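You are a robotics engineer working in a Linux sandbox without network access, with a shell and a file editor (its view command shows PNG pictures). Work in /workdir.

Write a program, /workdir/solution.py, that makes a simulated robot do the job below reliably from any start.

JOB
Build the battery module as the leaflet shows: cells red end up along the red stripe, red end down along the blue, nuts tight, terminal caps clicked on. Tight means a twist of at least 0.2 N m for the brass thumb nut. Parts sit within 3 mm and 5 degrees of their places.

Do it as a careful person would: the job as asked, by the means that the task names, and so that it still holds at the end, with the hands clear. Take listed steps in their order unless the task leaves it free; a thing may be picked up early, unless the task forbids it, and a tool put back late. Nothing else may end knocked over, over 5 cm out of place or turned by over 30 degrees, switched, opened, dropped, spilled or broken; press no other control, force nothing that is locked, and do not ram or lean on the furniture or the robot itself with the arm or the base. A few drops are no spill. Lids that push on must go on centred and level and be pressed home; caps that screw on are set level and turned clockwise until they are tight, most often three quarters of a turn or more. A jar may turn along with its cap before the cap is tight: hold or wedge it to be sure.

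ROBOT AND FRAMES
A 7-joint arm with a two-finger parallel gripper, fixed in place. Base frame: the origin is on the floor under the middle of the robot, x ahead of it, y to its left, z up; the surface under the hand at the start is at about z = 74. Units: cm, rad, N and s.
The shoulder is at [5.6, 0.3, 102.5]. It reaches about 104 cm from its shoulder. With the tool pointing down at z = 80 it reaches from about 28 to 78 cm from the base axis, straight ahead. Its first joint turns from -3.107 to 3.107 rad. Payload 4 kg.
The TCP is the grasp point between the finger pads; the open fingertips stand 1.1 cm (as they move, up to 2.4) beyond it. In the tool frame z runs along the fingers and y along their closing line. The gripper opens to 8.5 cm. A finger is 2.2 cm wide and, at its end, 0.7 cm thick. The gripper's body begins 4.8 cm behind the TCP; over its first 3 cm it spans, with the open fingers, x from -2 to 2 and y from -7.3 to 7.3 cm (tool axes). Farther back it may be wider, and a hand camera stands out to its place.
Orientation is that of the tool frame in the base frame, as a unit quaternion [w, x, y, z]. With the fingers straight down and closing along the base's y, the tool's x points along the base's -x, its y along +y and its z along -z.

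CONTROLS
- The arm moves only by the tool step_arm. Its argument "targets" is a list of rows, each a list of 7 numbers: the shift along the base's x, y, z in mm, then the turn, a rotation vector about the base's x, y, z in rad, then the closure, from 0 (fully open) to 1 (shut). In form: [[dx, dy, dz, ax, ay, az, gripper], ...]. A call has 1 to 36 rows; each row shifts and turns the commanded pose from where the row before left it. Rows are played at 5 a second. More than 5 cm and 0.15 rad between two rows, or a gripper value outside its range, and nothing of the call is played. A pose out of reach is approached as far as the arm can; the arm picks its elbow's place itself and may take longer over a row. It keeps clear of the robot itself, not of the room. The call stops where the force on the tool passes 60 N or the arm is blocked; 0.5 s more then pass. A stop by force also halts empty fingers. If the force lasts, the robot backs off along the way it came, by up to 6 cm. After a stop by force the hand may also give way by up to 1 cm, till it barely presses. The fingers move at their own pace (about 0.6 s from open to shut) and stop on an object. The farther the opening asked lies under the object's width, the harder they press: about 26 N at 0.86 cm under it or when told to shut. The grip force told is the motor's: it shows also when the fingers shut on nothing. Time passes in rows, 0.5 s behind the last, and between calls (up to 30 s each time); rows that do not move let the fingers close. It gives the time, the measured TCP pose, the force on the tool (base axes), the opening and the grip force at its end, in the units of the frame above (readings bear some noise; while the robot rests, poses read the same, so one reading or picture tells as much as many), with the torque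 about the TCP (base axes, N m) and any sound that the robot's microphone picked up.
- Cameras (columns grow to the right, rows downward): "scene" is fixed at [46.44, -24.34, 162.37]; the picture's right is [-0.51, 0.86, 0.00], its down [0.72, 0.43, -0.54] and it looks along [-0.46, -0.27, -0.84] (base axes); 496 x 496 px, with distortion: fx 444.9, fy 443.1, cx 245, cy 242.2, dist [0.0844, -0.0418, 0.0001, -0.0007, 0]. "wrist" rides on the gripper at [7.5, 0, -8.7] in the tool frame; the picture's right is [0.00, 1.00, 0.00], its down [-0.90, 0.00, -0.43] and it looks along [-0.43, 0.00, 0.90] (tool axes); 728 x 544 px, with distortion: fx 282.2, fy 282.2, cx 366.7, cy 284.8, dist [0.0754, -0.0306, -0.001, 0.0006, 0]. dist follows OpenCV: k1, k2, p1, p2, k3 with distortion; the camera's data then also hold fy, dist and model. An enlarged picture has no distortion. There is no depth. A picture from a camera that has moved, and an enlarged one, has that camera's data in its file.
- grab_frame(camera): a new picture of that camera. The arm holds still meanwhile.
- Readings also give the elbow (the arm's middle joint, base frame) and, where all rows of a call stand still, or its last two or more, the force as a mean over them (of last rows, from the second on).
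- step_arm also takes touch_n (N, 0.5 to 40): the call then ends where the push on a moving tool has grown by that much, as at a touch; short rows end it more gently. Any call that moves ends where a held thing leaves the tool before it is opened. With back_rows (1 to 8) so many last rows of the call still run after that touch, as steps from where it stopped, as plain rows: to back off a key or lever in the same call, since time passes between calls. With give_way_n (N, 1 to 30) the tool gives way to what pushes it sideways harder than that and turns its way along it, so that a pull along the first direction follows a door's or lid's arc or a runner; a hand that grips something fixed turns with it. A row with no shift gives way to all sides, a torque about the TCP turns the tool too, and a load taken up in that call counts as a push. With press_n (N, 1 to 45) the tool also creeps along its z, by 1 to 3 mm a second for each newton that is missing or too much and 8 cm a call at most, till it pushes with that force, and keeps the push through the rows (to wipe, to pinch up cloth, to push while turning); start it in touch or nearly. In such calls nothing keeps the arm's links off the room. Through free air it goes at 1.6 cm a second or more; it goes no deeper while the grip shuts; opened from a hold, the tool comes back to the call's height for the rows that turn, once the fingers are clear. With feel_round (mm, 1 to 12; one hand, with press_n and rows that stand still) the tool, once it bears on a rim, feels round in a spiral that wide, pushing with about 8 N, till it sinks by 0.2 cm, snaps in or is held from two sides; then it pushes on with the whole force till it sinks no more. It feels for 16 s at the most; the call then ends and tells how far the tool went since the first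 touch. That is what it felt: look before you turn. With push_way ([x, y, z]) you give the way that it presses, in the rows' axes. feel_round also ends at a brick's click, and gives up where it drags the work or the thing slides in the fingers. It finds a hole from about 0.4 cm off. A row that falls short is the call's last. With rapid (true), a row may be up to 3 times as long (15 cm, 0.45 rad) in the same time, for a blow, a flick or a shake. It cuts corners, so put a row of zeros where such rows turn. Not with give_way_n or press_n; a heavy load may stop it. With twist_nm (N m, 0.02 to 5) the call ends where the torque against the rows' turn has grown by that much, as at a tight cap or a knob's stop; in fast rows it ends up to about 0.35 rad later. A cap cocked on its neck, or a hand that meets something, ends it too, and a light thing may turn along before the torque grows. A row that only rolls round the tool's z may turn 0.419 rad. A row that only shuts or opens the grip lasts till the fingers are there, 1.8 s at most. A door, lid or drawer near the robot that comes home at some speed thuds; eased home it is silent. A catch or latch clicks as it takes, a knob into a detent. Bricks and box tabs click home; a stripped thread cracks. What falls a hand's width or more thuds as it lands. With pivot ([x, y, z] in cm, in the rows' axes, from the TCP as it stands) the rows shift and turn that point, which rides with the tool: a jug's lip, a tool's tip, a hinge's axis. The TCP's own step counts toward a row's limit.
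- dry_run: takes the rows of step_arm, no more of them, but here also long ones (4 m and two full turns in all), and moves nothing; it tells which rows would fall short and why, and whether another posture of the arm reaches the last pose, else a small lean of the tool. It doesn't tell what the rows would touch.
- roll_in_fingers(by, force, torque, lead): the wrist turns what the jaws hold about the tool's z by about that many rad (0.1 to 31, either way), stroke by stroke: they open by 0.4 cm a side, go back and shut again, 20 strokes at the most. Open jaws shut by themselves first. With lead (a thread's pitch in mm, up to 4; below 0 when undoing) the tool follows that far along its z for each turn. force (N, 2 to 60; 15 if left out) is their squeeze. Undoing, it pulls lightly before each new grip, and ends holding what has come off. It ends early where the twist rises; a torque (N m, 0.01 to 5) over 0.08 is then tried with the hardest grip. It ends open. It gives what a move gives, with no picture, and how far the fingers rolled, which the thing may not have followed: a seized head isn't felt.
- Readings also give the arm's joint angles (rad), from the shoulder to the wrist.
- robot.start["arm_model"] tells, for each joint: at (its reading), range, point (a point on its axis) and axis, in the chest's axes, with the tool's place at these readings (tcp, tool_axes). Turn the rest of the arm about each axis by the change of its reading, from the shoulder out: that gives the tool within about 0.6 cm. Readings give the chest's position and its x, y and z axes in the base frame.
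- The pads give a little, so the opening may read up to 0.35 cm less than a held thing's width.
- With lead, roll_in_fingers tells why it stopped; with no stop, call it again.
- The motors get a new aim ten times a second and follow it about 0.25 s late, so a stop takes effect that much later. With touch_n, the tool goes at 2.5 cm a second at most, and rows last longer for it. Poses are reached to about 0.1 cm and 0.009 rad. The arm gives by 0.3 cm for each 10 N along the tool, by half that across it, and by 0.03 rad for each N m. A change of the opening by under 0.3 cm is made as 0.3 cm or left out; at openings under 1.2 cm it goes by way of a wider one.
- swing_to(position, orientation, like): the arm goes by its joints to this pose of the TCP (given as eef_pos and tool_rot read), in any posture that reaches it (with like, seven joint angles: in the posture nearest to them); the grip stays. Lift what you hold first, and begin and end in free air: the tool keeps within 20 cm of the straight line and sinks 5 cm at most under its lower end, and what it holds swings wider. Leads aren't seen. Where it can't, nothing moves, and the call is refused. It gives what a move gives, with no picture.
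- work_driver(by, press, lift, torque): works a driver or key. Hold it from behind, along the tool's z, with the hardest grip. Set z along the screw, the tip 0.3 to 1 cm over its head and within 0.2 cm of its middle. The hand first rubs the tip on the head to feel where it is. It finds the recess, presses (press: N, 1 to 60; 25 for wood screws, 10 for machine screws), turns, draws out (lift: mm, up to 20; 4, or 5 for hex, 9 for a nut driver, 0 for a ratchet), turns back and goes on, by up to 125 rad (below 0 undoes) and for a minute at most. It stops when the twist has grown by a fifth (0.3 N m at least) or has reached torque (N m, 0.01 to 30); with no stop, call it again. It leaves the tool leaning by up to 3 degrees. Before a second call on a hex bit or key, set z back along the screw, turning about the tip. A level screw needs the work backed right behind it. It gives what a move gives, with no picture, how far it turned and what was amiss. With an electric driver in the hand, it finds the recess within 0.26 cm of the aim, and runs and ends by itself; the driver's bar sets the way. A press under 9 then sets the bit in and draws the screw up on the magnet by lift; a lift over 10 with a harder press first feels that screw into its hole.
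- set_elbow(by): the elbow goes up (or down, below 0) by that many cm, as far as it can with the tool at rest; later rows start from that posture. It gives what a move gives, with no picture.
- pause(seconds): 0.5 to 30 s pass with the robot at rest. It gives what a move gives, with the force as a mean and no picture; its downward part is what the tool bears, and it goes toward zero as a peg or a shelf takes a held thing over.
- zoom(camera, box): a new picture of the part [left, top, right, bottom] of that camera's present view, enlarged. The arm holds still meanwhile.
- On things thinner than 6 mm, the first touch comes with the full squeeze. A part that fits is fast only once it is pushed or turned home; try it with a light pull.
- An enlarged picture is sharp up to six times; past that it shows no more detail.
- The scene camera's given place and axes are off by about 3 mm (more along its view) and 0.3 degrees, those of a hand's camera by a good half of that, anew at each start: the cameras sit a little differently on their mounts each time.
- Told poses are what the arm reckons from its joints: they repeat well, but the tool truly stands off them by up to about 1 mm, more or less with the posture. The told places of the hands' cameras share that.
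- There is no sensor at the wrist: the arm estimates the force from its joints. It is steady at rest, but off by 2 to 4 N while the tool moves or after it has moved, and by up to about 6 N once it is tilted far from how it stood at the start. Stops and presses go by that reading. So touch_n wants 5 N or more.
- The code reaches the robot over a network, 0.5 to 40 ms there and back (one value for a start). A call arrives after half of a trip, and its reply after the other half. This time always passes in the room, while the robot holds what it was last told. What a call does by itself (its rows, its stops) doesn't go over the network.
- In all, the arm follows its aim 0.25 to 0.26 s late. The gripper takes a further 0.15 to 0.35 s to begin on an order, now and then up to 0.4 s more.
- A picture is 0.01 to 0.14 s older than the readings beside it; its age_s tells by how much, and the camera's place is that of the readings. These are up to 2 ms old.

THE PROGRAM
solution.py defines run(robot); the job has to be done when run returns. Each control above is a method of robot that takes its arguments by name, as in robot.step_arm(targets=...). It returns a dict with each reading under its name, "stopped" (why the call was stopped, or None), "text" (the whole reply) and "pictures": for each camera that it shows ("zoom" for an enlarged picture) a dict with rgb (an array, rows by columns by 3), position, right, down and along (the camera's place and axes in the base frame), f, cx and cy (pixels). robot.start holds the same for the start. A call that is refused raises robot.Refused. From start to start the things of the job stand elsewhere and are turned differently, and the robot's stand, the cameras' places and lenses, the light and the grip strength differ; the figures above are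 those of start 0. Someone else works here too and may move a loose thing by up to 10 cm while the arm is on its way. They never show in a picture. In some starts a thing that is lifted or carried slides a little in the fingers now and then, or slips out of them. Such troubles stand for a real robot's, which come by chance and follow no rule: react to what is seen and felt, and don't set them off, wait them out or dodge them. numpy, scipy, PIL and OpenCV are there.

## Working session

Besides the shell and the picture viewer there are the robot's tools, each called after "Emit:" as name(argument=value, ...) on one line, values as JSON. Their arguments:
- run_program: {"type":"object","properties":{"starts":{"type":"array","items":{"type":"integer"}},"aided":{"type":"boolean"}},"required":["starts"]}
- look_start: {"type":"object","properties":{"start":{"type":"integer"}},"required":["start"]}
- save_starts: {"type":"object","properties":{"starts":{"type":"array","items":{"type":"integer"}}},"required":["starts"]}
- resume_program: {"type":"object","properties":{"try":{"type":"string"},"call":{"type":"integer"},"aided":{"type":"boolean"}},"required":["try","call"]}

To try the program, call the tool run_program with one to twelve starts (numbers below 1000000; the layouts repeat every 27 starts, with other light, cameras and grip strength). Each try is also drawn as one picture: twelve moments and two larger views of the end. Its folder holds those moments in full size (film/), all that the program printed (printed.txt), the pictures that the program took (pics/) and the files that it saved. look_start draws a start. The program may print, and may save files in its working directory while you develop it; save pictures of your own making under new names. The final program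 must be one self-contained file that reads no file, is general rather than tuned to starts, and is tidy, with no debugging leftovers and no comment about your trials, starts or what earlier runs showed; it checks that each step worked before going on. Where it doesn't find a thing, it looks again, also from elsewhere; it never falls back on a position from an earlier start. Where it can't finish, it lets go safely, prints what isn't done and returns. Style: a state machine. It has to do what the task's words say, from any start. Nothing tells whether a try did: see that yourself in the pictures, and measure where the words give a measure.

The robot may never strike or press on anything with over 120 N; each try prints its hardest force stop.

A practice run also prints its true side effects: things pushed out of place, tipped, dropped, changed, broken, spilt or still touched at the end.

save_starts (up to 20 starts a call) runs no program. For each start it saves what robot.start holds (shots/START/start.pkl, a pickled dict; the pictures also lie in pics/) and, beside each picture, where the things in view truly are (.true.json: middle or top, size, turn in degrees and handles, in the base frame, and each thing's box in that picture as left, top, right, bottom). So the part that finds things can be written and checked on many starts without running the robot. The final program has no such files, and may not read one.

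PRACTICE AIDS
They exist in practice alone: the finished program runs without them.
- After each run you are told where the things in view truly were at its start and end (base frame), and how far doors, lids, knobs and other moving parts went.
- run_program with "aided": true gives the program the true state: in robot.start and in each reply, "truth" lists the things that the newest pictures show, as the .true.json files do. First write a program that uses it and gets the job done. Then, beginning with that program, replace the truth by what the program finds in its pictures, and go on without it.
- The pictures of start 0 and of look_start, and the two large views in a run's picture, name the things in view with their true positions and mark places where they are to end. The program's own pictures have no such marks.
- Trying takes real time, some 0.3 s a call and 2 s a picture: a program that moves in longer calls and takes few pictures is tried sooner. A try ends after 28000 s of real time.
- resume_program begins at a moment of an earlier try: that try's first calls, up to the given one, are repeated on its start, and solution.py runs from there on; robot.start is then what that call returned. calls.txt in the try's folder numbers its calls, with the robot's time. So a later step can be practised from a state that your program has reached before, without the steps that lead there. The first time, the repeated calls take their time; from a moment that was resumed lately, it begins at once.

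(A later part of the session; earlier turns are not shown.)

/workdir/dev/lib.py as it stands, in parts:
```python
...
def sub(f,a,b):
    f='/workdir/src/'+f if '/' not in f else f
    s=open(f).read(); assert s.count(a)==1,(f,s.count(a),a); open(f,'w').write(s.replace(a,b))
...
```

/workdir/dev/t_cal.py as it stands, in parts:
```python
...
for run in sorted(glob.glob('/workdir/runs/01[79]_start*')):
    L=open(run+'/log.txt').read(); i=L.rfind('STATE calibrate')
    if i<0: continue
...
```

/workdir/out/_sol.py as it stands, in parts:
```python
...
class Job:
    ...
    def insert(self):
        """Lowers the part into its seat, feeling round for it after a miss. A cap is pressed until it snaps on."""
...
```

```bash
cd /workdir && sed -n 361,700p src/70_job.py; cat dev/tail.py dev/build.py
```

```text
        return self.choose

    # ---- taking a part

    def reach_down(self, tool, opening, clear=4.5, way=UP):
        """Lowers the open fingers to a pose, the last stretch by touch."""
        arm = self.arm
        arm.ask_opening(opening)
        entry = shifted(tool, way * min(clear, arm.aim[2, 3] - tool[2, 3]))
        above = within_reach(shifted(entry, UP * (arm.aim[2, 3] - entry[2, 3])))
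        arm.follow([above] * 2 + line(above, entry))
        if arm.feel(tool, 9) and (arm.pose[:3, 3] - tool[:3, 3]) @ way > 0.25:
            raise Setback('the fingers met something on the way down')

    def centre_on(self, thing, grip):
        """Makes sure that the part is between the open fingers, and evens them out."""
        arm, before = self.arm, thing.pose
        fit = self.world.measure(self.eye.wide(), thing, 0.25, self.world.solids(but=[thing]), either_way=False)
        if fit.share < 0.25:
            return
        if fit.support < 0.4:
            raise Setback('the part is not between the fingers')
        thing.pose = fit.pose
        centred = shifted(grip.tool, (carry(thing.pose, grip.centre) - carry(before, grip.centre)) * (1, 1, 0))
        if distance(arm.pose[:3, 3], centred[:3, 3]) > (0.05 if thing.name == 'nut' else 0.1):
            arm.go(centred, 0.05)

    def squeeze(self, grip):
        arm = self.arm
        arm.grip(grip.width - 1.0)
        if not grip.width - 0.45 < arm.opening < grip.width + 0.2:
            opening = arm.opening
            arm.grip(grip.opening)
            raise Setback(f'the fingers closed to {opening} cm, not on the part')

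    def approach(self):
        """Looks at the part from where the hand is to come down, and plans anew until that place holds good."""
        planned, grip = self.plan.thing, self.plan.grip
        if not self.look_from_above(shifted(grip.tool, 4.5 * (grip.way - UP))):
            return self.take
        thing = min(self.world.all(planned.name), key=lambda thing: distance(thing.middle, planned.middle), default=None)
        if thing is None or distance(thing.middle, planned.middle) > 3 or not thing.sure:
            return self.choose
        self.plan = self.plan_for(thing)
        return self.approach if self.plan else self.choose

    def lift(self, thing, grip):
        """Lifts the gripped part. One that is askew may be caught under something, and is lifted by touch."""
        arm = self.arm
        off_centre = carry(inverse(arm.pose) @ thing.pose, grip.centre) - carry(grip.in_hand, grip.centre)
        self.in_hand, self.misses = shifted(grip.in_hand, off_centre * (1, 0, 1)), 0
        self.world.drop([thing])
        self.world.held = thing
        if not thing.askew:
            arm.go(shifted(arm.aim, UP * grip.lift), pace=1.5)
        elif arm.feel(shifted(arm.aim, grip.way * grip.lift), 14):
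            self.world.things.append(self.let_go(grip.opening - grip.width))
            raise Setback('the part is caught')

    def take(self):
        thing, grip, arm = self.plan.thing, self.plan.grip, self.arm
        try:
            self.reach_down(grip.tool, grip.opening, min(grip.lift + 1.0, 4.5), grip.way)
            self.centre_on(thing, grip)
            self.squeeze(grip)
            self.lift(thing, grip)
        except Setback:
            if not self.world.held:
                thing.sure = False
                self.lose(thing.name, thing.pose)
            arm.play(line(arm.aim, shifted(arm.aim, grip.way * 4.5)))
            raise
        return self.bring if self.plan.mounts else self.set_down

    def measure_held(self, view):
        """Measures how the part sits in the fingers: as before, slid or turned. Tells whether it was seen."""
        held, tool, grip = self.world.held, self.arm.pose, self.plan.grip
        self.carry_along()
        ahead = unit(np.cross(tool[:3, 1], -UP))
        axes = np.column_stack([ahead, tool[:3, 1], np.cross(ahead, tool[:3, 1])])
        pivot, blockers = carry(held.pose, grip.centre), self.world.solids(but=[held])
        spin = float(HOLDS[held.name].is_round and held.kind.span > 0)
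        lean = 0.02 if held.kind.radius > 2 or held.name == 'cell' else 0.002

        def fitted(slide, pitch, *sigma):
            start = shifted(nudged(held.pose, (0, 0, 0, 0, pitch, 0), pivot, axes)[0], slide)
            return fit_edges(view, held.kind.shape, start, np.array(sigma), blockers, pivot=pivot + slide, axes=axes)

        fit = fitted(0, 0, 0.012, 0.04, 0.3, lean / 2, lean, 0.004 + 0.03 * spin)
        slides = [(0, 0), (0.9 * axes[:, 2], 0), (-0.9 * tool[:3, :3] @ grip.tool[2, :3], 0)]
        for slide, pitch in slides + [(0, pitch) for pitch in (0.3, -0.3, 0.6, -0.6, 0.9, -0.9)]:
            loose = fitted(slide, pitch, 0.3, 0.05, 0.4, 2 * lean, 0.12, 0.004 + 0.1 * spin)
            fit = loose if loose.support > max(0.42, fit.support) + (0.08 if lean > 0.01 else 0.15) else fit
            if fit.support > 0.55:
                break
        if fit.support < 0.4:
            return False
        held.pose, self.in_hand = fit.pose, inverse(tool) @ fit.pose
        return True

    def let_go(self, play):
        self.arm.grip(self.plan.grip.width + play)
        held, self.world.held = self.world.held, None
        return held

    def set_down(self):
        """Puts the held part down on the table, by touch."""
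        goal, arm, held = self.plan.goal, self.arm, self.world.held
        self.travel(within_reach(shifted(goal, UP * 4.5) @ inverse(self.in_hand)))
        view = self.eye.wide()
        seen = self.measure_held(view)
        self.world.update(view)
        others, tool = self.world.solids(but=[held]), goal @ inverse(self.in_hand)
        if others.gap(carry(goal, held.kind.shape.skin)).min() < 0.5:
            raise Setback('the free place is taken')
        if not np.isfinite(strain(tool, STRETCH + 0.5)) or hand_room(shifted(tool, UP / 2), arm.opening, others) < 0:
            raise Setback('the part has turned in the fingers')
        if not arm.feel(shifted(tool, UP * 0.9), 9):
            arm.feel(shifted(tool, -UP * 0.2), 6, pace=0.2)
        as_planned = seen and arm.pose[2, 3] < tool[2, 3] + 0.5 and not held.askew and not self.misses
        self.world.things.append(self.let_go(1.0))
        held.pose, held.sharpness = shifted(goal, UP * (TABLE - carry(goal, held.kind.shape.skin)[:, 2].min())), 0.0
        held.askew = all(abs(rest[2, 2] - goal[2, 2]) > 0.02 for rest in held.kind.rests)
        held.sure = as_planned and not held.askew
        if not held.sure:
            self.lose(held.name, held.pose)
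        self.withdraw(8.5)
        return self.choose

    # ---- mounting it

    def over_seat(self, rise=0.0, aside=0.0):
        """The tool pose that holds the part so far above and beside its seat."""
        return self.site @ at(y=aside, z=rise) @ self.plan.goal @ inverse(self.in_hand)

    def height_left(self):
        return self.arm.pose[2, 3] - self.over_seat()[2, 3]

    def check_grip(self, view):
        """Makes sure that the part can still be seated as it sits in the fingers."""
        if not self.measure_held(view):
            raise Setback('the part was not seen in the fingers')
        tool, held = self.over_seat(), self.world.held
        room = hand_room(tool, self.plan.grip.width + 0.5, self.world.solids(but=[held]))
        askew = held.name == 'nut' and (np.hypot(*self.in_hand[:2, 3]) > 0.16 or tool[2, 2] > -0.9994)
        if askew or room < -0.05 or not np.isfinite(strain(tool, STRETCH + 0.7)):
            raise Setback('the part has shifted in the fingers')

    def bring(self):
        """Carries the part over the module and looks at both."""
        self.site = self.base.pose
        self.travel(within_reach(self.over_seat(max(SAFE_HEIGHT - 0.7 - self.step.place[2], self.step.entry + 1.2))))
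        view = self.eye.wide()
        self.check_grip(view)
        self.world.update(view)
        moved = distance(self.site[:3, 3], self.base.pose[:3, 3]) > 1.0
        self.site = self.base.pose
        return self.bring if moved else self.align

    def align(self):
        """Brings the part to just above its seat, by pictures that show both."""
        step, arm, held = self.step, self.arm, self.world.held
        rise = step.entry + 0.55
        aside = 0.2 * np.sign(step.place[1]) if step.name == 'cell' else 0.0
        arm.go(within_reach(self.over_seat(max(rise, self.height_left()), aside)), 0.07)
        if arm.feel(self.over_seat(rise, aside), 9):
            raise Setback('the part met something above its seat')
        for _ in range(4):
            self.carry_along()
            target = carry(self.site, circle(*step.place[:2], step.place[2] + step.entry, 3.0, 8))
            view = self.eye.close_up(np.vstack(held.solids.hulls(0.6) + [target]))
            self.check_grip(view)
            self.locate_module(view)
            corners = carry(self.in_hand, np.vstack(held.kind.shape.solids.hulls()))
            miss = carry(self.over_seat(rise, aside), corners) - carry(arm.pose, corners)
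            if np.linalg.norm(miss[:, :2], axis=1).max() < 0.15:
                arm.go(self.over_seat(rise), 0.04)
                return self.screw if step.name == 'nut' else self.insert
            arm.go(self.over_seat(rise, aside), 0.05)
        raise Setback('the part could not be lined up')

    def insert(self):
        """Lowers the part into its seat, feeling round for it after a miss. A cap is pressed until it snaps on."""
        arm, is_cap = self.arm, 'cap' in self.step.name
        force = 26 + 4 * self.misses if is_cap else 10 + 3 * self.misses
        arm.feel(self.over_seat(-0.03 * force), force, pace=0.2)
        if self.misses and self.height_left() > self.step.entry - 0.4 and not is_cap:
            arm.feel_round(10)
        if self.height_left() < 0.25 and (not is_cap or arm.snapped):
            return self.release
        self.misses += 1
        arm.go(self.over_seat(self.step.entry + 0.55))
        if self.misses > 2:
            raise Setback('the part does not go in')
        return self.align

    def screw(self):
        """Sets the nut on its post and runs it down to just above the clamp plate."""
        arm, turned = self.arm, 0.0
        arm.feel(self.over_seat(0.35), 6, pace=0.1)
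        if self.height_left() > 0.75:
            raise Setback('the nut does not go onto its post')
        self.world.held, nut = None, self.world.held
        while turned < RUN_DOWN - 1:
            turned += arm.roll(RUN_DOWN - turned, force=15)
            if arm.reading['stopped']:
                break
        self.world.held = nut
        return self.release

    def release(self):
        part = self.let_go(1.2 if self.step.name == 'nut' else 0.55)
        part.pose = self.plan.goal
        self.world.mounted.append(part)
        return self.verify

    def mounted_part(self):
        """The part that sits at the present step's place, or None."""
        return next((part for part in self.world.mounted
                     if part.name == self.step.name and distance(part.pose[:2, 3], self.step.place[:2]) < 1), None)

    def tighten(self):
        """Turns a nut that is on its post until it is tight."""
        arm, nut = self.arm, self.mounted_part()

        def tool(site):
            tools = [grip.tool for grip in upright_grips(Thing('nut', site @ nut.pose), tilts=(0,))]
            return min(tools, key=lambda T: self.planner.effort(T, 0) + self.step.preference(inverse(site) @ T))

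        self.look_from_above(tool(self.base.pose))
        self.reach_down(shifted(tool(self.base.pose), UP * 1.8), 3.8)
        self.locate_module(self.eye.wide())
        self.reach_down(tool(self.site), 3.8)
        for _ in range(3):
            arm.roll(15, force=30, torque=NUT_TWIST)
            if arm.reading['stopped']:
                break
        short_of_it = re.search(r'at about ([\d.]+) n m', arm.text)
        if 'torque asked' not in arm.text and not (short_of_it and float(short_of_it.group(1)) >= LEAST_TWIST):
            raise Setback('the nut did not come tight')
        nut.pose = at(*self.step.place)
        return self.verify

    def in_place(self, view, part, least_support):
        """Whether a picture shows a mounted part on its seat. A nut that is not yet tight may stand a little higher."""
        self.locate_module(view)
        seat = self.site @ part.pose
        self.world.mounted.remove(part)
        fit = fit_edges(view, part.kind.shape, seat, np.array([0.03, 0.03, 0.25, 0.01, 0.01, 0.005]), self.world.solids())
        self.world.mounted.append(part)
        proud, loose_nut = fit.pose[2, 3] - seat[2, 3], part.name == 'nut' and not self.step.tightens
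        if fit.support < least_support or not -0.35 < proud < (0.6 if loose_nut else 0.35):
            return False
        part.pose = shifted(part.pose, UP * max(proud - 0.15, 0) * loose_nut)
        return True

    def second_look(self, part):
        """An enlarged picture of a mounted part, from a new side."""
        edges = carry(self.base.pose @ part.pose, part.kind.shape.edges[::4, :3])
        self.travel(self.planner.vantage(edges))
        return self.eye.close_up(np.vstack([edges - 2.0, edges + 2.0]))

    def verify(self):
        """Checks in a picture, and in doubt in two more, that the part sits in its place."""
        step, part = self.step, self.mounted_part()
        if not (self.in_place(self.withdraw(SAFE_HEIGHT + 1.5), part, 0.4)
                or any(self.in_place(self.second_look(part), part, 0.5) for _ in range(2))):
            self.world.mounted.remove(part)
            self.lose(part.name, self.site @ part.pose)
            if step.tightens:
                self.steps.insert(0, replace(step, label='nut', tightens=False))
            raise Setback(f'the {step.label} is not in its place')
        self.steps.pop(0)
        self.patience, self.planner.shunned, self.planner.visited = PATIENCE, [], []
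        return self.choose

    # ---- troubles and the end

    def holds_part(self):
        """Whether the part is still in the fingers. If it is not, the search for it begins."""
        held, plan = self.world.held, self.plan
        if held and (self.arm.opening < plan.grip.width - 0.5 or 'left the tool' in self.arm.text):
            self.carry_along()
            self.world.held = None
            fallen = shifted(held.pose, UP * (TABLE - held.skin[:, 2].min()))
            self.lose(held.name, fallen, *([self.base.pose @ plan.goal] if plan.mounts else []))
        return self.world.held is not None

    def recover(self):
        """Gets the hand clear and looks anew. A part that is still held is set aside, to be taken afresh."""
        if not self.holds_part():
            self.withdraw()
            return self.choose if self.world.things else self.survey
        self.rise()
        plan = self.planner.setting_aside(self.world.held, replace(self.plan.grip, in_hand=self.in_hand), self.step.red_up)
        if plan is None:
            raise Setback('there is no place to set the part aside')
        self.plan = plan
        return self.set_down

    def give_up(self):
        """Lets go safely and tells what is left."""
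        try:
            if self.holds_part():
                self.recover()()
            self.rise(20)
        except (Setback, self.robot.Refused):
            self.arm.play(line(self.arm.aim, shifted(self.arm.aim, -UP * 15), 0.5), touch_n=6)
            self.arm.grip(self.arm.opening + 1.0)
            self.arm.play([shifted(self.arm.aim, UP * 12)])
        print('Not done: ' + ', '.join(step.label for step in self.steps))

    def finish(self):
        self.rise(20)
        print('The module is built.')


def run(robot):
    Job(robot).run()


# ======== development logging (not part of the final program)
import pickle as _pk, time as _time, traceback as _tb, builtins as _bi
_LOG = open('log.txt', 'w'); _J = [None]
np.set_printoptions(precision=3, suppress=True, linewidth=200)
def _log(*a):
    j = _J[0]
    _bi.print(f"[{j.robot._n} {j.arm.reading['time_s']:.0f}s]" if j else '', *a, file=_LOG, flush=True)
def print(*a):
    _log('PRINT', *a); _bi.print(f"[{_J[0].robot._n}]", *[str(x)[:150] for x in a])
_NAME = {id(k.shape): n for n, k in KINDS.items()}
_fit_edges = fit_edges; _QUIET = [0]
def _draw(view, items):
    im = np.ascontiguousarray(view.rgb.astype(np.uint8))
    for label, shape, T, bl in items:
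        e, _ = edges_in_sight(view, shape, T, bl)
        uv = view.project(carry(T, e[:, :3]))
        for u, v in uv: cv2.circle(im, (int(round(u*16)), int(round(v*16))), 9, (255, 0, 255), -1, cv2.LINE_AA, 4)
        if len(uv) and label: cv2.putText(im, label, (int(uv[:, 0].min()), int(uv[:, 1].min())-2), 0, 0.35, (255, 255, 0), 1, cv2.LINE_AA)
    cv2.imwrite(f'v{view.n:04d}.jpg', im[..., ::-1], [1, 88])
def fit_edges(view, shape, start, sigma, blockers=Solids(), **k):
    f = _fit_edges(view, shape, start, sigma, blockers, **k)
    if not _QUIET[0]:
        ax = k.get('axes', np.eye(3)); piv = k.get('pivot', start[:3, 3]); D = f.pose @ inverse(start)
        _log('   fit', view.n, _NAME.get(id(shape), 'module'), f'sup {f.support:.2f} sh {f.share:.2f} d', (carry(D, piv)-piv) @ ax, 'r', turn_vector(D[:3, :3]) @ ax, 'at', f.pose[:3, 3])
        view.items.append(('', shape, f.pose, blockers)); _draw(view, view.items)
    return f
def _wrap_eye(name):
    g = getattr(Eye, name)
    def w(self, *a):
        v = g(self, *a); v.n = self.robot._n; v.items = []
        j = _J[0]
        _pk.dump(dict(n=v.n, tool=self.arm.pose, w=self.arm.opening, corr=self.correction, in_hand=j.in_hand, astray=dict(j.world.astray), balance=self.balance, flags=[(t.askew, t.sure) for t in j.world.things], held=j.world.held and j.world.held.name,
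                      things=[(t.name, t.pose, t.merit, t.warmth, t.sharpness) for t in j.world.things], mounted=[(t.name, t.pose) for t in j.world.mounted]), _STATE); _STATE.flush()
        return v
    setattr(Eye, name, w)
_STATE = open('state.pkl', 'wb')
_wrap_eye('wide'); _wrap_eye('close_up')
_update = World.update
def _upd(self, view):
    before = {id(t): (t.name, t.middle) for t in self.things}; t0 = _time.process_time()
    _QUIET[0] += 1
    try: _update(self, view)
    finally: _QUIET[0] -= 1
    now = [(t.name, t.middle) for t in self.things]
    odd = [f"{t.name}{t.middle.round(1)}{'A' * t.askew}{'?' * (not t.sure)}z{t.pose[:3, 2].round(2)}m{t.merit:.2f}" for t in self.things if t.askew or not t.sure]
    gone = [f'{n}{p[:2].round(1)}' for n, p in before.values() if not any(m == n and distance(p, q) < 1 for m, q in now)]
    new = [f'{n}{p[:2].round(1)}' for n, p in now if not any(m == n and distance(p, q) < 1 for m, q in before.values())]
    _log('   update', view.n, f'{_time.process_time()-t0:.1f}s', 'gone', gone, 'new', new, 'missing', {n: self.missing(n) for n in KINDS if self.missing(n)}, *odd)
    view.items += [(t.name + ('v' if t.pose[2, 2] < -.7 else '' if t.pose[2, 2] > .7 else '-'), self.shape_of(t), t.pose, self.solids(but=[t])) for t in self.things]; _draw(view, view.items)
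World.update = _upd
_pinpoint = World.pinpoint
def _pin(self, view, thing):
    old = list(self.things); t0 = _time.process_time(); _QUIET[0] += 1
    try: _pinpoint(self, view, thing)
    finally: _QUIET[0] -= 1
    new = [t for t in self.things if t not in old]
    _log('   pinpoint', view.n, f'{_time.process_time()-t0:.1f}s', thing.name, [f"{t.middle.round(2)} askew {t.askew} z{t.pose[:3, 2].round(2)} x{t.pose[:3, 0].round(2)} merit {t.merit:.2f} sup {t.showing:.2f}" for t in new] or 'MIRAGE')
    _draw(view, [(t.name, t.kind.shape, t.pose, self.solids(but=[t])) for t in new])
World.pinpoint = _pin
# injected drops: DROPS = {label prefix: probability}
_RNG = [None]; _DONE = set()
_travel = Job.travel
def _trav(self, goal):
    held = self.world.held
    if held and DROPS and self.plan.mounts and self.step.label not in _DONE:
        _DONE.add(self.step.label)
        if _RNG[0].random() < max([p for k, p in DROPS.items() if self.step.label.startswith(k)] + [0]):
            poses = self.planner.way(self.arm.aim, goal, self.arm.opening, self.load())
            k = int(_RNG[0].integers(1, len(poses) + 1)); self.arm.play(poses[:k]); _log('INJECT drop', held.name, 'at', self.arm.pose[:3, 3], k, len(poses))
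            self.arm.ask_opening(self.plan.grip.width + 1.5); self.arm.play((poses + poses[-1:] * 3)[k:k + 3])
            self.arm.reading = dict(self.arm.reading, text='the held thing left the tool'); raise Setback('injected drop')
    return _travel(self, goal)
Job.travel = _trav
class _Spy:
    def __init__(s, r): s.__dict__['r'] = r
    def __getattr__(s, k):
        a = getattr(s.r, k)
        if k not in ('step_arm', 'roll_in_fingers', 'swing_to', 'pause', 'set_elbow'): return a
        def f(**kw):
            l = a(**kw); rows = kw.get('targets'); o = {x: y for x, y in kw.items() if x not in ('targets', 'position', 'orientation', 'like')}
            snd = [x for x in l['text'].split('\n') if any(w in x.lower() for w in ('sound', 'click', 'thud', 'hear', 'crack'))]
            _log(' ', k if not rows else f'{len(rows)}r {np.sum(rows, 0)[:3]/10}', o or '', 'p', l['eef_pos'], 'F', l['ft_force'], 'w', l['grip_width'], 'j37', round(l['joint angles'][2], 1), round(l['joint angles'][6], 1), (l['stopped'] or '')[:110], snd or '', {x: y for x, y in l.items() if 'roll' in x or 'strokes' in x} or '', l['text'][-300:] if 'feel_round' in kw else '')
            return l
        return f
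def _wrap_state(name):
    g = getattr(Job, name)
    def w(self):
        _log('STATE', name, self.steps[0].label if self.steps else '')
        if name in ('take', 'set_down'): g_ = self.plan.grip; _log('   plan', self.plan.thing.name, 'mounts' if self.plan.mounts else f'to {self.plan.goal[:3, 3].round(1)} side {g_.side.round(2)}', f'cost {self.plan.cost:.2f} w {g_.width} open {g_.opening:.1f} z', g_.tool[:3, 2].round(2), 'way', g_.way.round(2), 'c', g_.centre.round(2))
        if name in ('release', 'screw'): _log('   left %.2f' % self.height_left(), 'in hand', self.in_hand[:3, 3], self.in_hand[:3, 2])
        if name in SNAP and self.steps and self.ready: _pk.dump(_snapshot(self, name), open(f'snap{self.robot._n:04d}.pkl', 'wb'))
        return g(self)
    w.__name__ = name; setattr(Job, name, w)
SNAP = ('choose',)
def _snapshot(j, name):
    T = lambda t: dict(t.__dict__)
    return dict(state=name, n=j.robot._n, things=[T(t) for t in j.world.things], mounted=[T(t) for t in j.world.mounted], astray=j.world.astray, bare=np.packbits(j.world.ground.bare), top=np.packbits(j.world.ground.inland > 0), balance=j.eye.balance,
                corr=j.eye.correction, mount=j.eye.mount, lens={k: v for k, v in j.eye.lens.items() if k != 'rgb'}, bearing=j.bearing, left=[s.label for s in j.steps], row=[s.place[0] for s in j.steps if s.name == 'cell'], closure=j.arm.closure)
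for _n in STATES: _wrap_state(_n)
def run(robot):
    if RESUME:
        s = _pk.loads(RESUME); j = Job.__new__(Job); j.robot = _Spy(robot); j.arm = Arm(j.robot); j.arm.closure = s['closure']
        if 'eef_pos' not in robot.start: j.arm.reading = robot.pause(seconds=0.5)
        j.eye = Eye.__new__(Eye); j.eye.__dict__.update(robot=j.robot, arm=j.arm, lens=dict(s['lens'], rgb=np.zeros((544, 728, 3))), mount=s['mount'], correction=s['corr'], balance=s.get('balance', NEUTRAL))
        j.world = w = World(); j.planner = Planner(w, j.arm); w.astray = s.get('astray', {}); w.ground.bare = np.unpackbits(s['bare'])[:w.ground.bare.size].reshape(w.ground.bare.shape) > 0
        w.things = [Thing(**t) for t in s['things']]; w.mounted = [Thing(**t) for t in s['mounted']]
        j.bearing = s['bearing']; j.reset(); j.ready = True; j.steps = [x for x in leaflet_steps(w.one('base').pose) if x.label in s['left']]
        j.survey = getattr(j, s['state']); _J[0] = j; j.look()
    else: j = Job(_Spy(robot))
    _J[0] = j; _RNG[0] = np.random.default_rng(int(abs(robot.start['eef_pos'][0] * 1000 + robot.start['eef_pos'][1] * 77)) + SEED + int(np.asarray(robot.start['pictures']['scene']['rgb']).sum() if not RESUME else 0))
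    try: j.run()
    except Exception: _log(_tb.format_exc()); _bi.print(_tb.format_exc()[-900:])
    _log('END')
"""build.py [final] | [resume SNAPFILE]"""
import glob,sys,re,os
src=''.join(open(f).read() for f in sorted(glob.glob('/workdir/src/*.py')))
if sys.argv[1:2]!=['final']:
    job=src[src.index('class Job'):]
    states=sorted(set(re.findall(r'return self\.(\w+)\b(?![(.\[])',job)+re.findall(r'(?:else|=) self\.(\w+)\b(?![(.\[])',job))&set(re.findall(r'\n    def (\w+)\(self\)',job))-set(re.findall(r'@property\n    def (\w+)',job)))
    res=repr(open(sys.argv[2],'rb').read()) if sys.argv[1:2]==['resume'] else None
    src+=f'\n\nSTATES = {states}\nRESUME = {res}\nDROPS = {os.environ.get("DROPS", "{}")}\nSEED = {os.environ.get("SEED", 0)}\n'+open('/workdir/dev/tail.py').read()
compile(src,'s','exec'); open('/workdir/solution.py','w').write(src); print(len(src.split('\n')),'lines')
```

```bash
cd /workdir && cat dev/t_pins.py dev/t_start.py dev/lib.py dev/replay.py; nproc; ls runs | tail -30
```

```text
"""t_pins.py OUT run:n:name ... : pinpoint again on logged close-ups (parallel)"""
import sys; sys.path.insert(0,'/workdir/dev')
from lib import *; import replay as R
from multiprocessing import Pool
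S=load()
def one(a):
    r,n,name=a.split(':'); name=name.replace('_',' '); run='/workdir/runs/'+(r if '_' in r else '019_start'+r)
    v,w,s=R.view(S,run,int(n)); th=[t for t in w.things if t.name==name and not t.sure][0]; t0=time.process_time(); old=list(w.things); w.pinpoint(v,th)
    new=[t for t in w.things if t not in old]
    txt=f'{a} {time.process_time()-t0:.0f}s '+(' '.join(f'{t.middle.round(1)} z{t.pose[:3,2].round(2)} x{t.pose[:3,0].round(2)} askew {t.askew} m {t.merit:.2f} sup {t.showing:.2f}' for t in new) or 'MIRAGE')
    im=overlay(S,v,[('',t.kind.shape,t.pose) for t in new]); 
    c=v.project(new[0].middle if new else th.middle); h=int(np.clip(1.5*v.focal*max(th.kind.radius if name!='cell' else 3.3,1.3)/S.distance(v.eye,th.middle),110,272)); x,y=int(np.clip(c[0],h,v.width-h)),int(np.clip(c[1],h,v.height-h))
    im=cv2.resize(im[y-h:y+h,x-h:x+h],(290,290),interpolation=cv2.INTER_AREA); cv2.putText(im,a,(3,13),0,.45,(255,255,0),1,cv2.LINE_AA)
    return txt,im
o=Pool(2).map(one,sys.argv[1:],1); ims=[x[1] for x in o]
for t,_ in o: print(t)
while len(ims)%5: ims.append(ims[0]*0)
cv2.imwrite('/workdir/out/m.png',np.vstack([np.hstack(ims[i:i+5]) for i in range(0,len(ims),5)])[...,::-1])
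"""detection on the start wrist pictures"""
import sys; sys.path.insert(0,'/workdir/dev')
from colstat import *
trace(S)
from multiprocessing import Pool
def one(s):
    v=views(s)[1]; W=S.World(); W.update(v); tr=truth(s); out=[]; n=0; used=set()
    for name,full,T,t in tr:
        th=S.Thing(name,T); uv=v.project(np.vstack(th.solids.hulls()))
        vis=v.lookup(v.clear,uv).mean()>.95 and v.sharpness(th.middle)>4.5
        c=[b for b in W.all(name) if S.distance(b.middle[:2],th.middle[:2])<1.3 and (b.pose[2,2]*T[2,2]>.9)]
        used|={id(b) for b in c}; n+=vis
        if vis and not c: out.append(f'miss {name}{th.middle[:2].round()}')
    out+=[f'FALSE {b.name}{b.middle[:2].round()}' for b in W.things if id(b) not in used and b.name not in('leaflet','rack','tray','nut')]
    l=W.one('leaflet')
    if l and (S.reach_of(l.pose[:3,3])<62 or l.pose[:2,1]@S.unit(l.pose[:2,3]-S.SHOULDER[:2])<.6): out.append(f'LEAFLET {S.reach_of(l.pose[:3,3]):.0f} {l.pose[:2,1]@S.unit(l.pose[:2,3]-S.SHOULDER[:2]):.2f}')
    if len(sys.argv)>1: cv2.imwrite(f'/workdir/out/st{s}.png',overlay(S,v,[(t.name+('v' if t.pose[2,2]<0 else ''),t.kind.shape,t.pose) for t in W.things])[...,::-1])
    return s,n,out,l and (round(S.reach_of(l.pose[:3,3])),round(l.pose[:2,1]@S.unit(l.pose[:2,3]-S.SHOULDER[:2]),2))
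ss=[int(x) for x in sys.argv[1:]] or sorted(int(x.split('/')[-1]) for x in glob.glob('/workdir/shots/*'))
R=Pool(2).map(one,ss)
for s,n,out,l in R:
    if out: print(s,n,'; '.join(out).replace('. ',' ').replace('.]',']'))
print('visible',sum(r[1] for r in R),'miss',sum(o.startswith('miss') for r in R for o in r[2]),'false',sum(o.startswith('FALSE') for r in R for o in r[2]))
print(sorted({r[3] for r in R if r[3]})[::3])
import glob,sys,types,pickle,time
import numpy as np, cv2
def load(upto='99'):
    src=''.join(open(f).read() for f in sorted(glob.glob('/workdir/src/*.py')) if f.split('/')[-1][:2]<=upto)
    open('/workdir/out/_sol.py','w').write(src)
    sys.path.insert(0,'/workdir/out'); import _sol
    return _sol
def overlay(S,view,items,scale=1):
    im=np.ascontiguousarray(view.rgb.astype(np.uint8))
    im[~view.clear]=(im[~view.clear]*0.5+(60,0,60)).astype(np.uint8)
    if scale!=1: im=cv2.resize(im,None,fx=scale,fy=scale,interpolation=cv2.INTER_CUBIC)
    for label,shape,T in items:
        e,_=S.edges_in_sight(view,shape,T,S.Solids())
        uv=(view.project(S.carry(T,e[:,:3]))+.5)*scale-.5
        for u,v in uv: cv2.circle(im,(int(round(u*16)),int(round(v*16))),9,(255,0,255),-1,cv2.LINE_AA,4)
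        if len(uv) and label: cv2.putText(im,label,(int(uv[:,0].min()),int(uv[:,1].min())-2),0,0.35,(255,255,0),1,cv2.LINE_AA)
    return im
def hand(S,l):
    T=S.pose(l['p'],l['R']); return S.hand_in_sight(l['w']).moved(T)
def sub(f,a,b):
    f='/workdir/src/'+f if '/' not in f else f
    s=open(f).read(); assert s.count(a)==1,(f,s.count(a),a); open(f,'w').write(s.replace(a,b))
def between(f,a,b,new):
    f='/workdir/src/'+f if '/' not in f else f
    s=open(f).read(); assert s.count(a)==1,(f,s.count(a),a); i=s.index(a); j=s.index(b,i+1) if b else len(s)
    open(f,'w').write(s[:i]+new+s[j:])
def trace(S):
    W=S.World; m=W.measure
    def measure(self,view,thing,slack,bl,**k):
        f=m(self,view,thing,slack,bl,**k)
        if thing.name in TR:
            sc,sh=self.judge(view,thing,f.pose)
            print('    ',thing.name,'known' if thing in self.things else 'new',np.round(f.pose[:3,3],1),'up%.1f yaw%.0f'%(f.pose[2,2],np.degrees(S.yaw_of(f.pose))),'col %.2f share %.2f sup %.2f'%(sc,sh,f.support))
        return f
    W.measure=measure
import os
TR=os.environ.get('TR','').split(',')
import pickle,json,glob,numpy as np
from PIL import Image
def states(run):
    f=open(f'{run}/state.pkl','rb'); out={}
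    while True:
        try: s=pickle.load(f)
        except EOFError: return out
        out[s['n']]=s
def pics(run):
    """call number (as in the log) -> picture file stem"""
    st=sorted(states(run)); fs=sorted((f for f in glob.glob(f'{run}/pics/*.json') if not f.split('/')[-1].startswith('000')),key=lambda f:int(f.split('/')[-1].split('_')[0]))
    fs=fs[-len(st):] if len(fs)>=len(st) else fs
    return {n:f[:-5] for n,f in zip(st,fs)}
def view(S,run,n,_c={},ground=True):
    if run not in _c: _c[run]=(states(run),pics(run))
    st,ps=_c[run]; s=st[n]; p=json.load(open(ps[n]+'.json')); p['rgb']=np.array(Image.open(ps[n]+'.png').convert('RGB'))
    v=S.View(p,s['corr'],S.hand_in_sight(s['w']).moved(s['tool']),s.get('balance',S.NEUTRAL))
    w=S.World(); w.astray={k:[h if isinstance(h,tuple) else (h,.4) for h in v] for k,v in s.get('astray',{}).items()}; w.things=[S.Thing(a,T,wa,m,sh,0,*f) for (a,T,m,wa,sh),f in zip(s['things'],s.get('flags',[(False,True)]*99))]; w.mounted=[S.Thing(a,T) for a,T in s['mounted']]
    if ground:
        key=(run,'g')
        if key not in _c:
            g=S.Ground()
            for m in sorted(st)[:8]:
                vv,ww,_=view(S,run,m,ground=False)
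                if vv.focal<400: g.update(vv,ww.solids())
            _c[key]=g
        import copy; w.ground=copy.deepcopy(_c[key])
        prev=[m for m in st if m<n][-1:]
        for m in prev:
            vv,ww,_=view(S,run,m,ground=False)
            if vv.focal<400: w.ground.update(vv,sum((t.solids for t in ww.things if t.sure),S.Solids()))
    if s['held']: w.held=S.Thing(s['held'],s['tool']@s['in_hand'])
    return v,w,s
def job(S,snap):
    s=pickle.load(open(snap,'rb')); j=S.Job.__new__(S.Job); j.world=w=S.World(); j.arm=type('A',(),dict(pose=S.pose(axes=S.pointing_down(0)))); j.planner=S.Planner(w,j.arm)
    w.things=[S.Thing(**t) for t in s['things']]; w.mounted=[S.Thing(**t) for t in s['mounted']]; w.astray=s.get('astray',{})
    j.ready=True; j.steps=[x for x in S.leaflet_steps(w.one('base').pose) if x.label in s['left']]
    g=w.ground; un=lambda k: np.unpackbits(s[k])[:g.bare.size].reshape(g.bare.shape)>0
    if 'top' in s:
        g.bare=un('bare'); top=un('top'); g.inland=g.depths(top); g.beyond=g.depths(~top&(np.linalg.norm(g.grid[...,:2]-S.SHOULDER[:2],axis=2)>S.OWN_SPACE))
    else:
        run=snap.rsplit('/',1)[0]
        for n in sorted(states(run))[:3]: g.update(view(S,run,n)[0],w.solids())
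    return j
2
012_start9
013_start1
013_start11
013_start12
013_start13
013_start27
013_start29
013_start30
013_start34
013_start4
013_start5
013_start6
013_start8
017_start12
017_start13
017_start29
017_start34
018_start13
019_start13
019_start34
019_start54
019_start55
019_start56
019_start57
019_start58
019_start59
019_start60
019_start62
019_start63
019_start64
```

```bash
cd /workdir && python - <<'E'
import sys; sys.path.insert(0,'dev')
from lib import *
sub('/workdir/dev/t_pins.py',"110,272))","110,min(v.height,v.width)//2))")
E
for d in runs/017_* runs/019_*; do grep -H pinpoint $d/log.txt | sed 's#runs/##; s#/log.txt##' | awk '{print $1,$4,$6,$7,$8,$9,$10,$11,$12,$13,$14,$15,$16}' ; done | grep -v " bar " | cut -c1-130
```

```text
017_start12:[26 26 cooler MIRAGE         
017_start12:[31 31 cooler ['[37.77 16.6 75.3 ] askew False z[ 0. -0. 1.]
017_start34:[415 415 red cap ['[ 67.98 -23.8 74.78] askew True z[-0. 0.02 -1.
017_start34:[430 430 red cap ['[ 46.64 -25.34 74.9 ] askew True z[-0.06 0.02
017_start34:[450 450 red cap ['[ 42.88 -28.36 74.78] askew True z[0.34 0.94 0.04]
017_start34:[503 503 black cap ['[ 57.71 -13.18 75.44] askew True z[ 0.99 -0.05
017_start34:[510 510 black cap ['[ 58.15 -12.59 75.62] askew True z[ 1. 0.02
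017_start34:[517 517 black cap ['[ 57.98 -12.93 75.76] askew True z[ 0.01 -0.76
017_start34:[524 524 black cap ['[ 58.95 -18.55 78.42] askew True z[ 0.77 -0.51
017_start34:[530 530 black cap ['[ 57.68 -12.77 76.01] askew True z[-0.37 -0.02 -0.93]
017_start34:[546 546 black cap ['[ 57.98 -12.28 76.51] askew True z[-0.98 -0.19 -0.08]
017_start34:[552 552 black cap MIRAGE        
017_start34:[557 557 black cap ['[ 63.18 -18.88 78.04] askew True z[ 0.3 0.33
017_start34:[569 569 black cap MIRAGE        
017_start34:[574 574 black cap ['[ 68.72 -17.72 78.32] askew True z[ 0.78 0.49
017_start34:[584 584 black cap ['[ 66.21 -18.6 78.03] askew True z[ 0.32 -0.8
017_start34:[611 611 black cap ['[ 57.9 -13.18 75.4 ] askew True z[ 0.05
019_start13:[272 272 frame ['[ 47.98 -48.87 82.33] askew True z[-0.07 -0.03 1. ]
019_start13:[291 291 frame ['[59.11 -9.12 74.53] askew False z[-0. 0.01 1. ] x[
019_start13:[411 411 nut ['[ 48.1 -41.19 74.55] askew True z[ 0. -0. -1.]
019_start13:[430 430 nut ['[ 36.44 -33.34 74.91] askew False z[-0. 0. 1.] x[
019_start34:[70 70 cell MIRAGE         
019_start34:[90 90 cell ['[69.37 19.95 79.57] askew True z[-0.01 0.01 -1. ] x[-0.13
019_start34:[110 110 cell ['[69.43 20.61 79.65] askew True z[-0.05 -0.03 -1. ] x[
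019_start34:[124 124 cell ['[68.82 20.26 77.65] askew False z[-0. 0. -1.] x[0.41 0.91
019_start34:[428 428 nut ['[ 41.44 -18.66 74.44] askew True z[-0. 0. -1.] x[
019_start34:[447 447 nut ['[ 39.52 -31.8 74.54] askew True z[-0.02 0.02 -1. ]
019_start34:[466 466 nut ['[ 36.73 -27.68 75.35] askew True z[0.95 0.32 0. ]
019_start34:[486 486 nut ['[ 42.03 -28.93 74.91] askew False z[0. 0. 1.] x[
019_start54:[397 397 red cap ['[-15.94 -30.91 74.68] askew False z[-0. -0. 1.] x[
019_start56:[174 174 cell ['[ 39.71 -43.97 74.9 ] askew False z[-0.92 0.39 -0.
019_start57:[277 277 clamp ['[ 29.64 -66.11 75.63] askew False z[-0. 0. 1.] x[
019_start59:[29 29 cooler ['[ 67.24 -14.49 75.3 ] askew False z[0. 0. 1.]
019_start59:[34 34 cooler ['[62.95 -5.66 77.93] askew True z[ 0.11 -0.65 -0.75] x[-0.54
019_start59:[39 39 cooler ['[ 67.04 -14.47 76.55] askew True z[0. 0. 1.] x[
019_start59:[44 44 cooler ['[ 68.68 -13.7 78.21] askew True z[ 0.11 -0.95 -0.3
019_start59:[59 59 cooler ['[ 66.96 -13.81 76.57] askew True z[-0.01 0.05 -1. ]
019_start59:[66 66 cooler ['[ 67.05 -14.38 77.55] askew True z[ 0.15 -0.88 -0.46]
019_start59:[81 81 cooler ['[ 66.98 -14.49 75.99] askew True z[ 0.17 -0.99 0.02]
019_start59:[87 87 cooler ['[ 66.05 -14.1 78.27] askew True z[ 0.16 -0.98 -0.13]
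019_start59:[103 103 cooler ['[ 65.99 -13.97 78.43] askew True z[ 0.16 -0.99 -0.05]
019_start59:[121 121 cooler ['[ 67.01 -13.81 76.53] askew True z[-0.01 0. -1. ]
019_start59:[126 126 cooler ['[ 61.98 -14.64 78.41] askew True z[ 0.16 -0.98 -0.06]
019_start62:[236 236 frame ['[ 53.92 -26.38 77.54] askew False z[-0.02 -0.07 1. ]
019_start62:[307 307 clamp ['[ 38.03 -65.94 75.59] askew False z[-0. -0. 1.] x[0.75
019_start62:[412 412 red cap ['[ 29.11 -38.66 74.79] askew True z[-0.63 0.77 -0.03]
019_start62:[431 431 red cap ['[ 28.85 -39.19 74.72] askew True z[ 0.25 0.97
019_start62:[452 452 red cap ['[ 25.09 -41.91 74.68] askew False z[-0. -0. 1.]
019_start62:[484 484 black cap ['[ 43.74 -44.56 74.68] askew False z[ 0. -0.
019_start63:[28 28 cooler ['[ 16.29 -73.02 75.3 ] askew False z[-0. -0. 1.]
019_start63:[60 60 cell MIRAGE         
019_start63:[65 65 cell ['[ 4.19 -59.45 77.25] askew False z[-0. -0. -1.] x[
019_start63:[74 74 cell ['[ 26.33 -58.99 77.65] askew False z[-0. -0. -1.] x[-1.
019_start63:[83 83 cell ['[ 2.28 -58.01 74.9 ] askew False z[-1. -0.07 0.
019_start63:[305 305 frame ['[ -9.23 -67.83 76.65] askew False z[0. 0.01 1. ]
019_start63:[321 321 frame ['[ -9.15 -67.96 76.46] askew False z[-0.01 0. 1. ]
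019_start63:[336 336 frame ['[ -9.16 -67.81 76.71] askew False z[-0. 0.01 1. ]
019_start63:[350 350 frame ['[ -9.15 -67.8 76.68] askew False z[-0.01 0.02 1. ]
019_start63:[365 365 frame ['[ -8.68 -68.45 75.73] askew True z[-0.02 0.04 1. ]
019_start63:[380 380 frame ['[ -9.34 -67.96 76.5 ] askew False z[-0.01 0.02 1.
019_start63:[394 394 frame ['[ -9.24 -67.78 76.64] askew False z[-0. -0. 1.] x[-0.05
019_start63:[409 409 frame ['[ -9.22 -67.93 76.54] askew False z[-0.02 0. 1. ]
019_start63:[424 424 frame ['[ -9.3 -67.91 76.68] askew False z[-0. 0. 1.] x[-0.05
019_start63:[438 438 frame ['[ -9.14 -67.96 76.46] askew False z[-0.01 0. 1. ]
019_start63:[453 453 frame ['[ -9.16 -67.82 76.7 ] askew False z[-0.01 0.02 1.
019_start64:[184 184 cell ['[ 53.1 -47.54 79.76] askew True z[0.01 0.02 1. ]
019_start64:[202 202 cell ['[ 40.03 -33.05 77.25] askew False z[-0. -0. 1.] x[
019_start64:[454 454 red cap ['[ 28.29 -46.62 74.68] askew False z[ 0. -0.
```

```bash
cd /workdir && time python dev/t_start.py
```

```text
2 5 FALSE cell[ 57 -24]; FALSE cell[ 60 -29]; FALSE cell[ 62 -26]; FALSE cell[ 62 -24]; FALSE cooler[ 51 -34]
4 2 miss bar[ 13 -60]; FALSE clamp[ 30 -77]; FALSE cell[ 43 -27]; FALSE bar[ 59 -39]
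5 7 FALSE cell[67  2]
6 12 FALSE bar[ 57 -68]
7 5 FALSE cell[50 11]
9 8 FALSE bar[ 48 -86]
10 5 FALSE cell[ 37 -40]; FALSE cell[ 63 -37]; FALSE cell[ 58 -47]
11 2 FALSE cell[ 28 -50]
12 6 FALSE cell[69 33]
27 6 FALSE cell[ 34 -61]; FALSE cell[ 32 -62]; FALSE cell[ 35 -63]
28 5 FALSE cell[47 -6]; FALSE cell[67 16]; FALSE cell[63 24]; FALSE cell[66 12]
29 4 FALSE cell[ 60 -29]; FALSE cell[ 59 -33]; FALSE cell[ 30 -40]
30 5 FALSE cell[ 76 -31]; FALSE cell[ 75 -31]
31 5 FALSE clamp[ 30 -76]
33 7 miss bar[ 29 -37]; FALSE bar[ 82 -48]
36 6 FALSE cell[ 21 -55]; FALSE cell[  1 -40]; FALSE cooler[-12 -80]
37 1 FALSE cell[ 38 -40]
40 1 FALSE cell[ 44 -38]; FALSE cell[ 52 -32]
54 5 FALSE cell[ 22 -49]; FALSE cell[ 24 -49]
55 5 FALSE cell[66 16]; FALSE cell[47 -5]; FALSE cell[46 -7]; FALSE cell[67 26]; FALSE bar[ 87 -15]
57 5 FALSE cell[ 48 -26]; FALSE cell[ 66 -39]
59 1 FALSE cell[65 12]; FALSE cell[65  8]; FALSE cell[64  9]
60 7 miss bar[ 29 -37]; miss bar[ 25 -56]; FALSE bar[ 58 -66]; FALSE bar[ 77 -47]
61 0 FALSE cell[51 10]; FALSE cell[73 19]; FALSE bar[83 10]
62 3 FALSE cell[ 67 -30]; FALSE cooler[ 27 -63]
63 5 FALSE cell[ 29 -55]; FALSE cell[  1 -40]; FALSE cell[ 22 -55]; FALSE cell[ 29 -55]; FALSE cooler[ 18 -51]
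64 2 FALSE cell[ 56 -47]; FALSE cooler[ 60 -36]
65 5 miss bar[  9 -66]; FALSE cell[ 71 -34]; FALSE bar[ 55 -90]
67 0 FALSE cell[ 43 -40]
81 2 FALSE cell[ 34 -67]
85 0 FALSE cell[ 66 -37]; FALSE cell[ 70 -35]; FALSE cell[ 62 -37]; FALSE cell[ 41 -28]; FALSE cell[ 67 -38]; FALSE cooler[ 70 -34]
86 4 FALSE cell[42 13]; FALSE cell[69 13]
87 5 FALSE bar[ 58 -42]; FALSE bar[ 53 -42]
88 9 FALSE cell[71 23]; FALSE bar[90 50]
89 4 FALSE cell[ 61 -44]; FALSE cell[ 60 -38]
90 6 FALSE cell[ 21 -44]; FALSE cell[ 17 -61]
91 4 FALSE cell[ 37 -40]; FALSE cell[ 67 -43]; FALSE cell[ 63 -38]; FALSE bar[ 50 -86]
92 4 FALSE cooler[ 62 -30]
93 4 FALSE cell[47 20]
94 5 miss cell[ 59 -32]; FALSE cell[ 43 -39]
108 6 FALSE cell[ 35 -61]
110 1 FALSE cell[ 29 -40]
111 1 FALSE cell[ 74 -36]; FALSE cell[ 72 -39]; FALSE cell[ 75 -32]; FALSE bar[ 77 -46]
112 6 miss bar[ 13 -60]; FALSE bar[ 47 -90]
113 3 FALSE cell[66 15]
115 2 FALSE clamp[ 71 -35]; FALSE cell[66 14]; FALSE bar[94 36]
117 9 FALSE bar[ 54 -85]
118 5 FALSE cell[ 65 -42]
119 4 FALSE cell[ 27 -49]; FALSE cooler[ 57 -35]
120 8 FALSE bar[90 52]
135 6 FALSE cell[ 20 -48]; FALSE cell[ 25 -69]
136 5 miss bar[ 57 -30]; FALSE bar[88 -3]
137 4 FALSE cell[ 61 -26]; FALSE cell[ 60 -30]; FALSE cell[ 66 -23]
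139 3 FALSE bar[ 77 -68]; FALSE bar[ 71 -65]; FALSE cooler[ 69 -55]
142 9 FALSE bar[98 10]
144 8 FALSE bar[ 48 -86]
145 3 FALSE clamp[ 29 -83]; FALSE cell[ 38 -40]
146 2 FALSE cell[ 59 -39]; FALSE bar[104 -31]; FALSE bar[ 54 -58]; FALSE black cap[ 40 -24]
147 2 FALSE cell[69 33]; FALSE cell[48 21]; FALSE bar[74 -3]; FALSE black cap[75 -1]
148 0 FALSE cell[ 63 -34]; FALSE cell[ 62 -32]; FALSE cell[ 61 -36]; FALSE bar[ 82 -54]; FALSE red cap[ 58 -42]
162 2 FALSE bar[ 64 -85]; FALSE bar[ 77 -71]; FALSE cooler[ 57 -85]
163 6 FALSE cell[66 11]
164 5 FALSE cell[ 28 -41]
165 6 miss bar[ 28 -44]; FALSE bar[ 71 -77]; FALSE cooler[ 28 -44]
visible 431 miss 9 false 139
[(74, np.float64(1.0)), (77, np.float64(1.0)), (81, np.float64(1.0)), (82, np.float64(1.0)), (83, np.float64(0.99)), (84, np.float64(1.0)), (87, np.float64(0.97)), (88, np.float64(0.99)), (89, np.float64(0.99)), (102, np.float64(0.88))]
real	3m43.043s
user	7m20.551s
sys	0m1.398s
```

```bash
cd /workdir && sed -i "s#glob.glob('/workdir/src/\*.py')#glob.glob(os.environ.get('SRC','/workdir/src')+'/*.py')#; 1s/.*/import glob,sys,types,pickle,time,os/" dev/lib.py && head -8 dev/lib.py && head -30 dev/colstat.py && SRC=/workdir/out/src_018 python dev/t_start.py > out/t_start_old.txt; tail -2 out/t_start_old.txt | cut -c1-100; for k in cell bar clamp cooler; do echo $k $(grep -o "FALSE $k" out/t_start_old.txt | wc -l) $(grep -o "miss $k" out/t_start_old.txt | wc -l); done
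```

```text
import glob,sys,types,pickle,time,os
import numpy as np, cv2
def load(upto='99'):
    src=''.join(open(f).read() for f in sorted(glob.glob(os.environ.get('SRC','/workdir/src')+'/*.py')) if f.split('/')[-1][:2]<=upto)
    open('/workdir/out/_sol.py','w').write(src)
    sys.path.insert(0,'/workdir/out'); import _sol
    return _sol
def overlay(S,view,items,scale=1):
import sys,json,glob; sys.path.insert(0,'/workdir/dev')
from lib import *
S=load('40')
NAMES={'module base':'base','cooling plate':'cooler','upper cell frame':'frame','clamp plate':'clamp','round battery cell':'cell','nickel bus bar':'bar','copper bus bar':'bar','red terminal cap':'red cap','black terminal cap':'black cap'}
def truth(s):
    out=[]
    for t in json.load(open(f'/workdir/shots/{s}/pics/000_scene.true.json'))['things']:
        n=NAMES[t['name']]; T=S.at(*t['centre'][:2],t['foot_top_z'][0]+(.25 if n=='frame' and 0 else 0),np.radians(t['yaw']+180*('copper' in t['name'])))
        if t['tilt']>90: T=T@S.RED_END_DOWN
        out.append((n,t['name'],T,t))
    return out
def views(s):
    st=pickle.load(open(f'/workdir/shots/{s}/start.pkl','rb'))
    from scipy.spatial.transform import Rotation as R
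    w,x,y,z=st['tool_rot']; T=S.pose(st['eef_pos'],R.from_quat([x,y,z,w]).as_matrix())
    return S.View(st['pictures']['scene']),S.View(st['pictures']['wrist'],hand=S.hand_in_sight(st['grip_width']).moved(T))
if __name__=='__main__':
  rows=[]
  for s in sorted(int(x.split('/')[-1]) for x in glob.glob('/workdir/shots/*')):
    tr=truth(s)
    for cam,v in zip('sw',views(s)):
        r=dict(s=s,cam=cam)
        m=v.colours['table']>.6
        if m.mean()<.05: continue
        r['table']=np.median(v.rgb[m],0)
        for n,full,T,t in tr:
            if n in('frame','clamp','base') or 'copper' in full:
                pts=S.KINDS[n].shape.patches[1 if n=='base' else 0][1]
                uv=v.project(S.carry(T,pts)); ok=v.lookup(v.clear,uv)
                if ok.mean()>.7:
visible 431 miss 11 false 128
[(74, np.float64(1.0)), (77, np.float64(1.0)), (79, np.float64(1.0)), (82, np.float64(0.99)), (83, n
cell 85 1
bar 27 10
clamp 3 0
cooler 9 0
```

```bash
cd /workdir && time python dev/t_pins.py 63:305:frame 63:321:frame 62:236:frame 13:272:frame 13:291:frame 57:277:clamp 62:307:clamp 13:411:nut 13:430:nut 34:428:nut 34:447:nut 34:466:nut 62:412:red_cap 62:431:red_cap 62:452:red_cap 62:484:black_cap 63:65:cell 64:184:cell 017_start34:503:black_cap 017_start34:415:red_cap
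```

```text
63:305:frame 25s [ -9.2 -67.8  76.6] z[-0.    0.01  1.  ] x[-0.05  1.   -0.01] askew False m 2.24 sup 0.87
63:321:frame 21s [ -9.2 -68.   76.5] z[ 0.01 -0.   -1.  ] x[-0.05  1.   -0.  ] askew True m 2.15 sup 0.79
62:236:frame 19s [ 53.9 -26.4  77.5] z[-0.02 -0.07  1.  ] x[0.14 0.99 0.08] askew False m 2.31 sup 0.93
13:272:frame 22s [ 48.  -48.9  82.3] z[-0.07 -0.03  1.  ] x[0.95 0.3  0.08] askew True m 1.92 sup 0.60
13:291:frame 16s [59.1 -9.1 74.5] z[-0.    0.01  1.  ] x[ 0.95  0.32 -0.  ] askew False m 2.37 sup 0.95
57:277:clamp 12s [ 29.6 -66.1  75.6] z[-0.  0.  1.] x[ 0.88  0.47 -0.  ] askew False m 2.40 sup 0.99
62:307:clamp 12s [ 38.  -65.9  75.6] z[-0. -0.  1.] x[0.75 0.67 0.  ] askew False m 2.42 sup 0.99
13:411:nut 11s [ 48.1 -41.2  74.9] z[-0.  0.  1.] x[ 1. -0.  0.] askew False m 2.27 sup 0.84
13:430:nut 9s [ 36.4 -33.3  74.9] z[-0.  0.  1.] x[ 1. -0.  0.] askew False m 2.28 sup 0.92
34:428:nut 8s [ 41.4 -18.6  74.5] z[-0.  0. -1.] x[-0.9   0.44  0.  ] askew True m 2.28 sup 0.95
34:447:nut 10s [ 39.5 -31.8  74.6] z[-0.01  0.02 -1.  ] x[ 0.46 -0.89 -0.02] askew True m 2.25 sup 0.94
34:466:nut 9s [ 36.7 -27.7  75.3] z[ 0.95  0.32 -0.  ] x[ 0.29 -0.86  0.42] askew True m 2.23 sup 0.91
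62:412:red_cap 10s [ 29.1 -38.7  74.7] z[-0.63  0.77 -0.03] x[-0.04 -0.07 -1.  ] askew True m 2.16 sup 0.83
62:431:red_cap 11s [ 28.8 -39.2  74.7] z[ 0.25  0.97 -0.01] x[-0.01 -0.01 -1.  ] askew True m 2.02 sup 0.69
62:452:red_cap 11s [ 25.1 -41.9  74.7] z[-0. -0.  1.] x[ 1. -0.  0.] askew False m 2.18 sup 0.76
62:484:black_cap 9s [ 43.7 -44.6  74.7] z[ 0. -0.  1.] x[ 1. -0. -0.] askew False m 2.38 sup 0.96
63:65:cell 11s [  4.9 -60.3  78.9] z[-0.01  0.01 -1.  ] x[ 1.    0.02 -0.01] askew True m 2.16 sup 0.85
64:184:cell 3s [ 53.1 -47.5  79.8] z[0. 0. 1.] x[ 1.   -0.01 -0.  ] askew True m 2.28 sup 0.95
017_start34:503:black_cap 12s [ 57.8 -12.8  75.9] z[ 1.   -0.05 -0.06] x[0.06 0.97 0.25] askew True m 2.05 sup 0.73
017_start34:415:red_cap 10s [ 68.  -23.8  74.7] z[ 0. -0.  1.] x[ 1. -0. -0.] askew False m 2.13 sup 0.71
real	2m14.243s
user	4m24.677s
sys	0m0.702s
```

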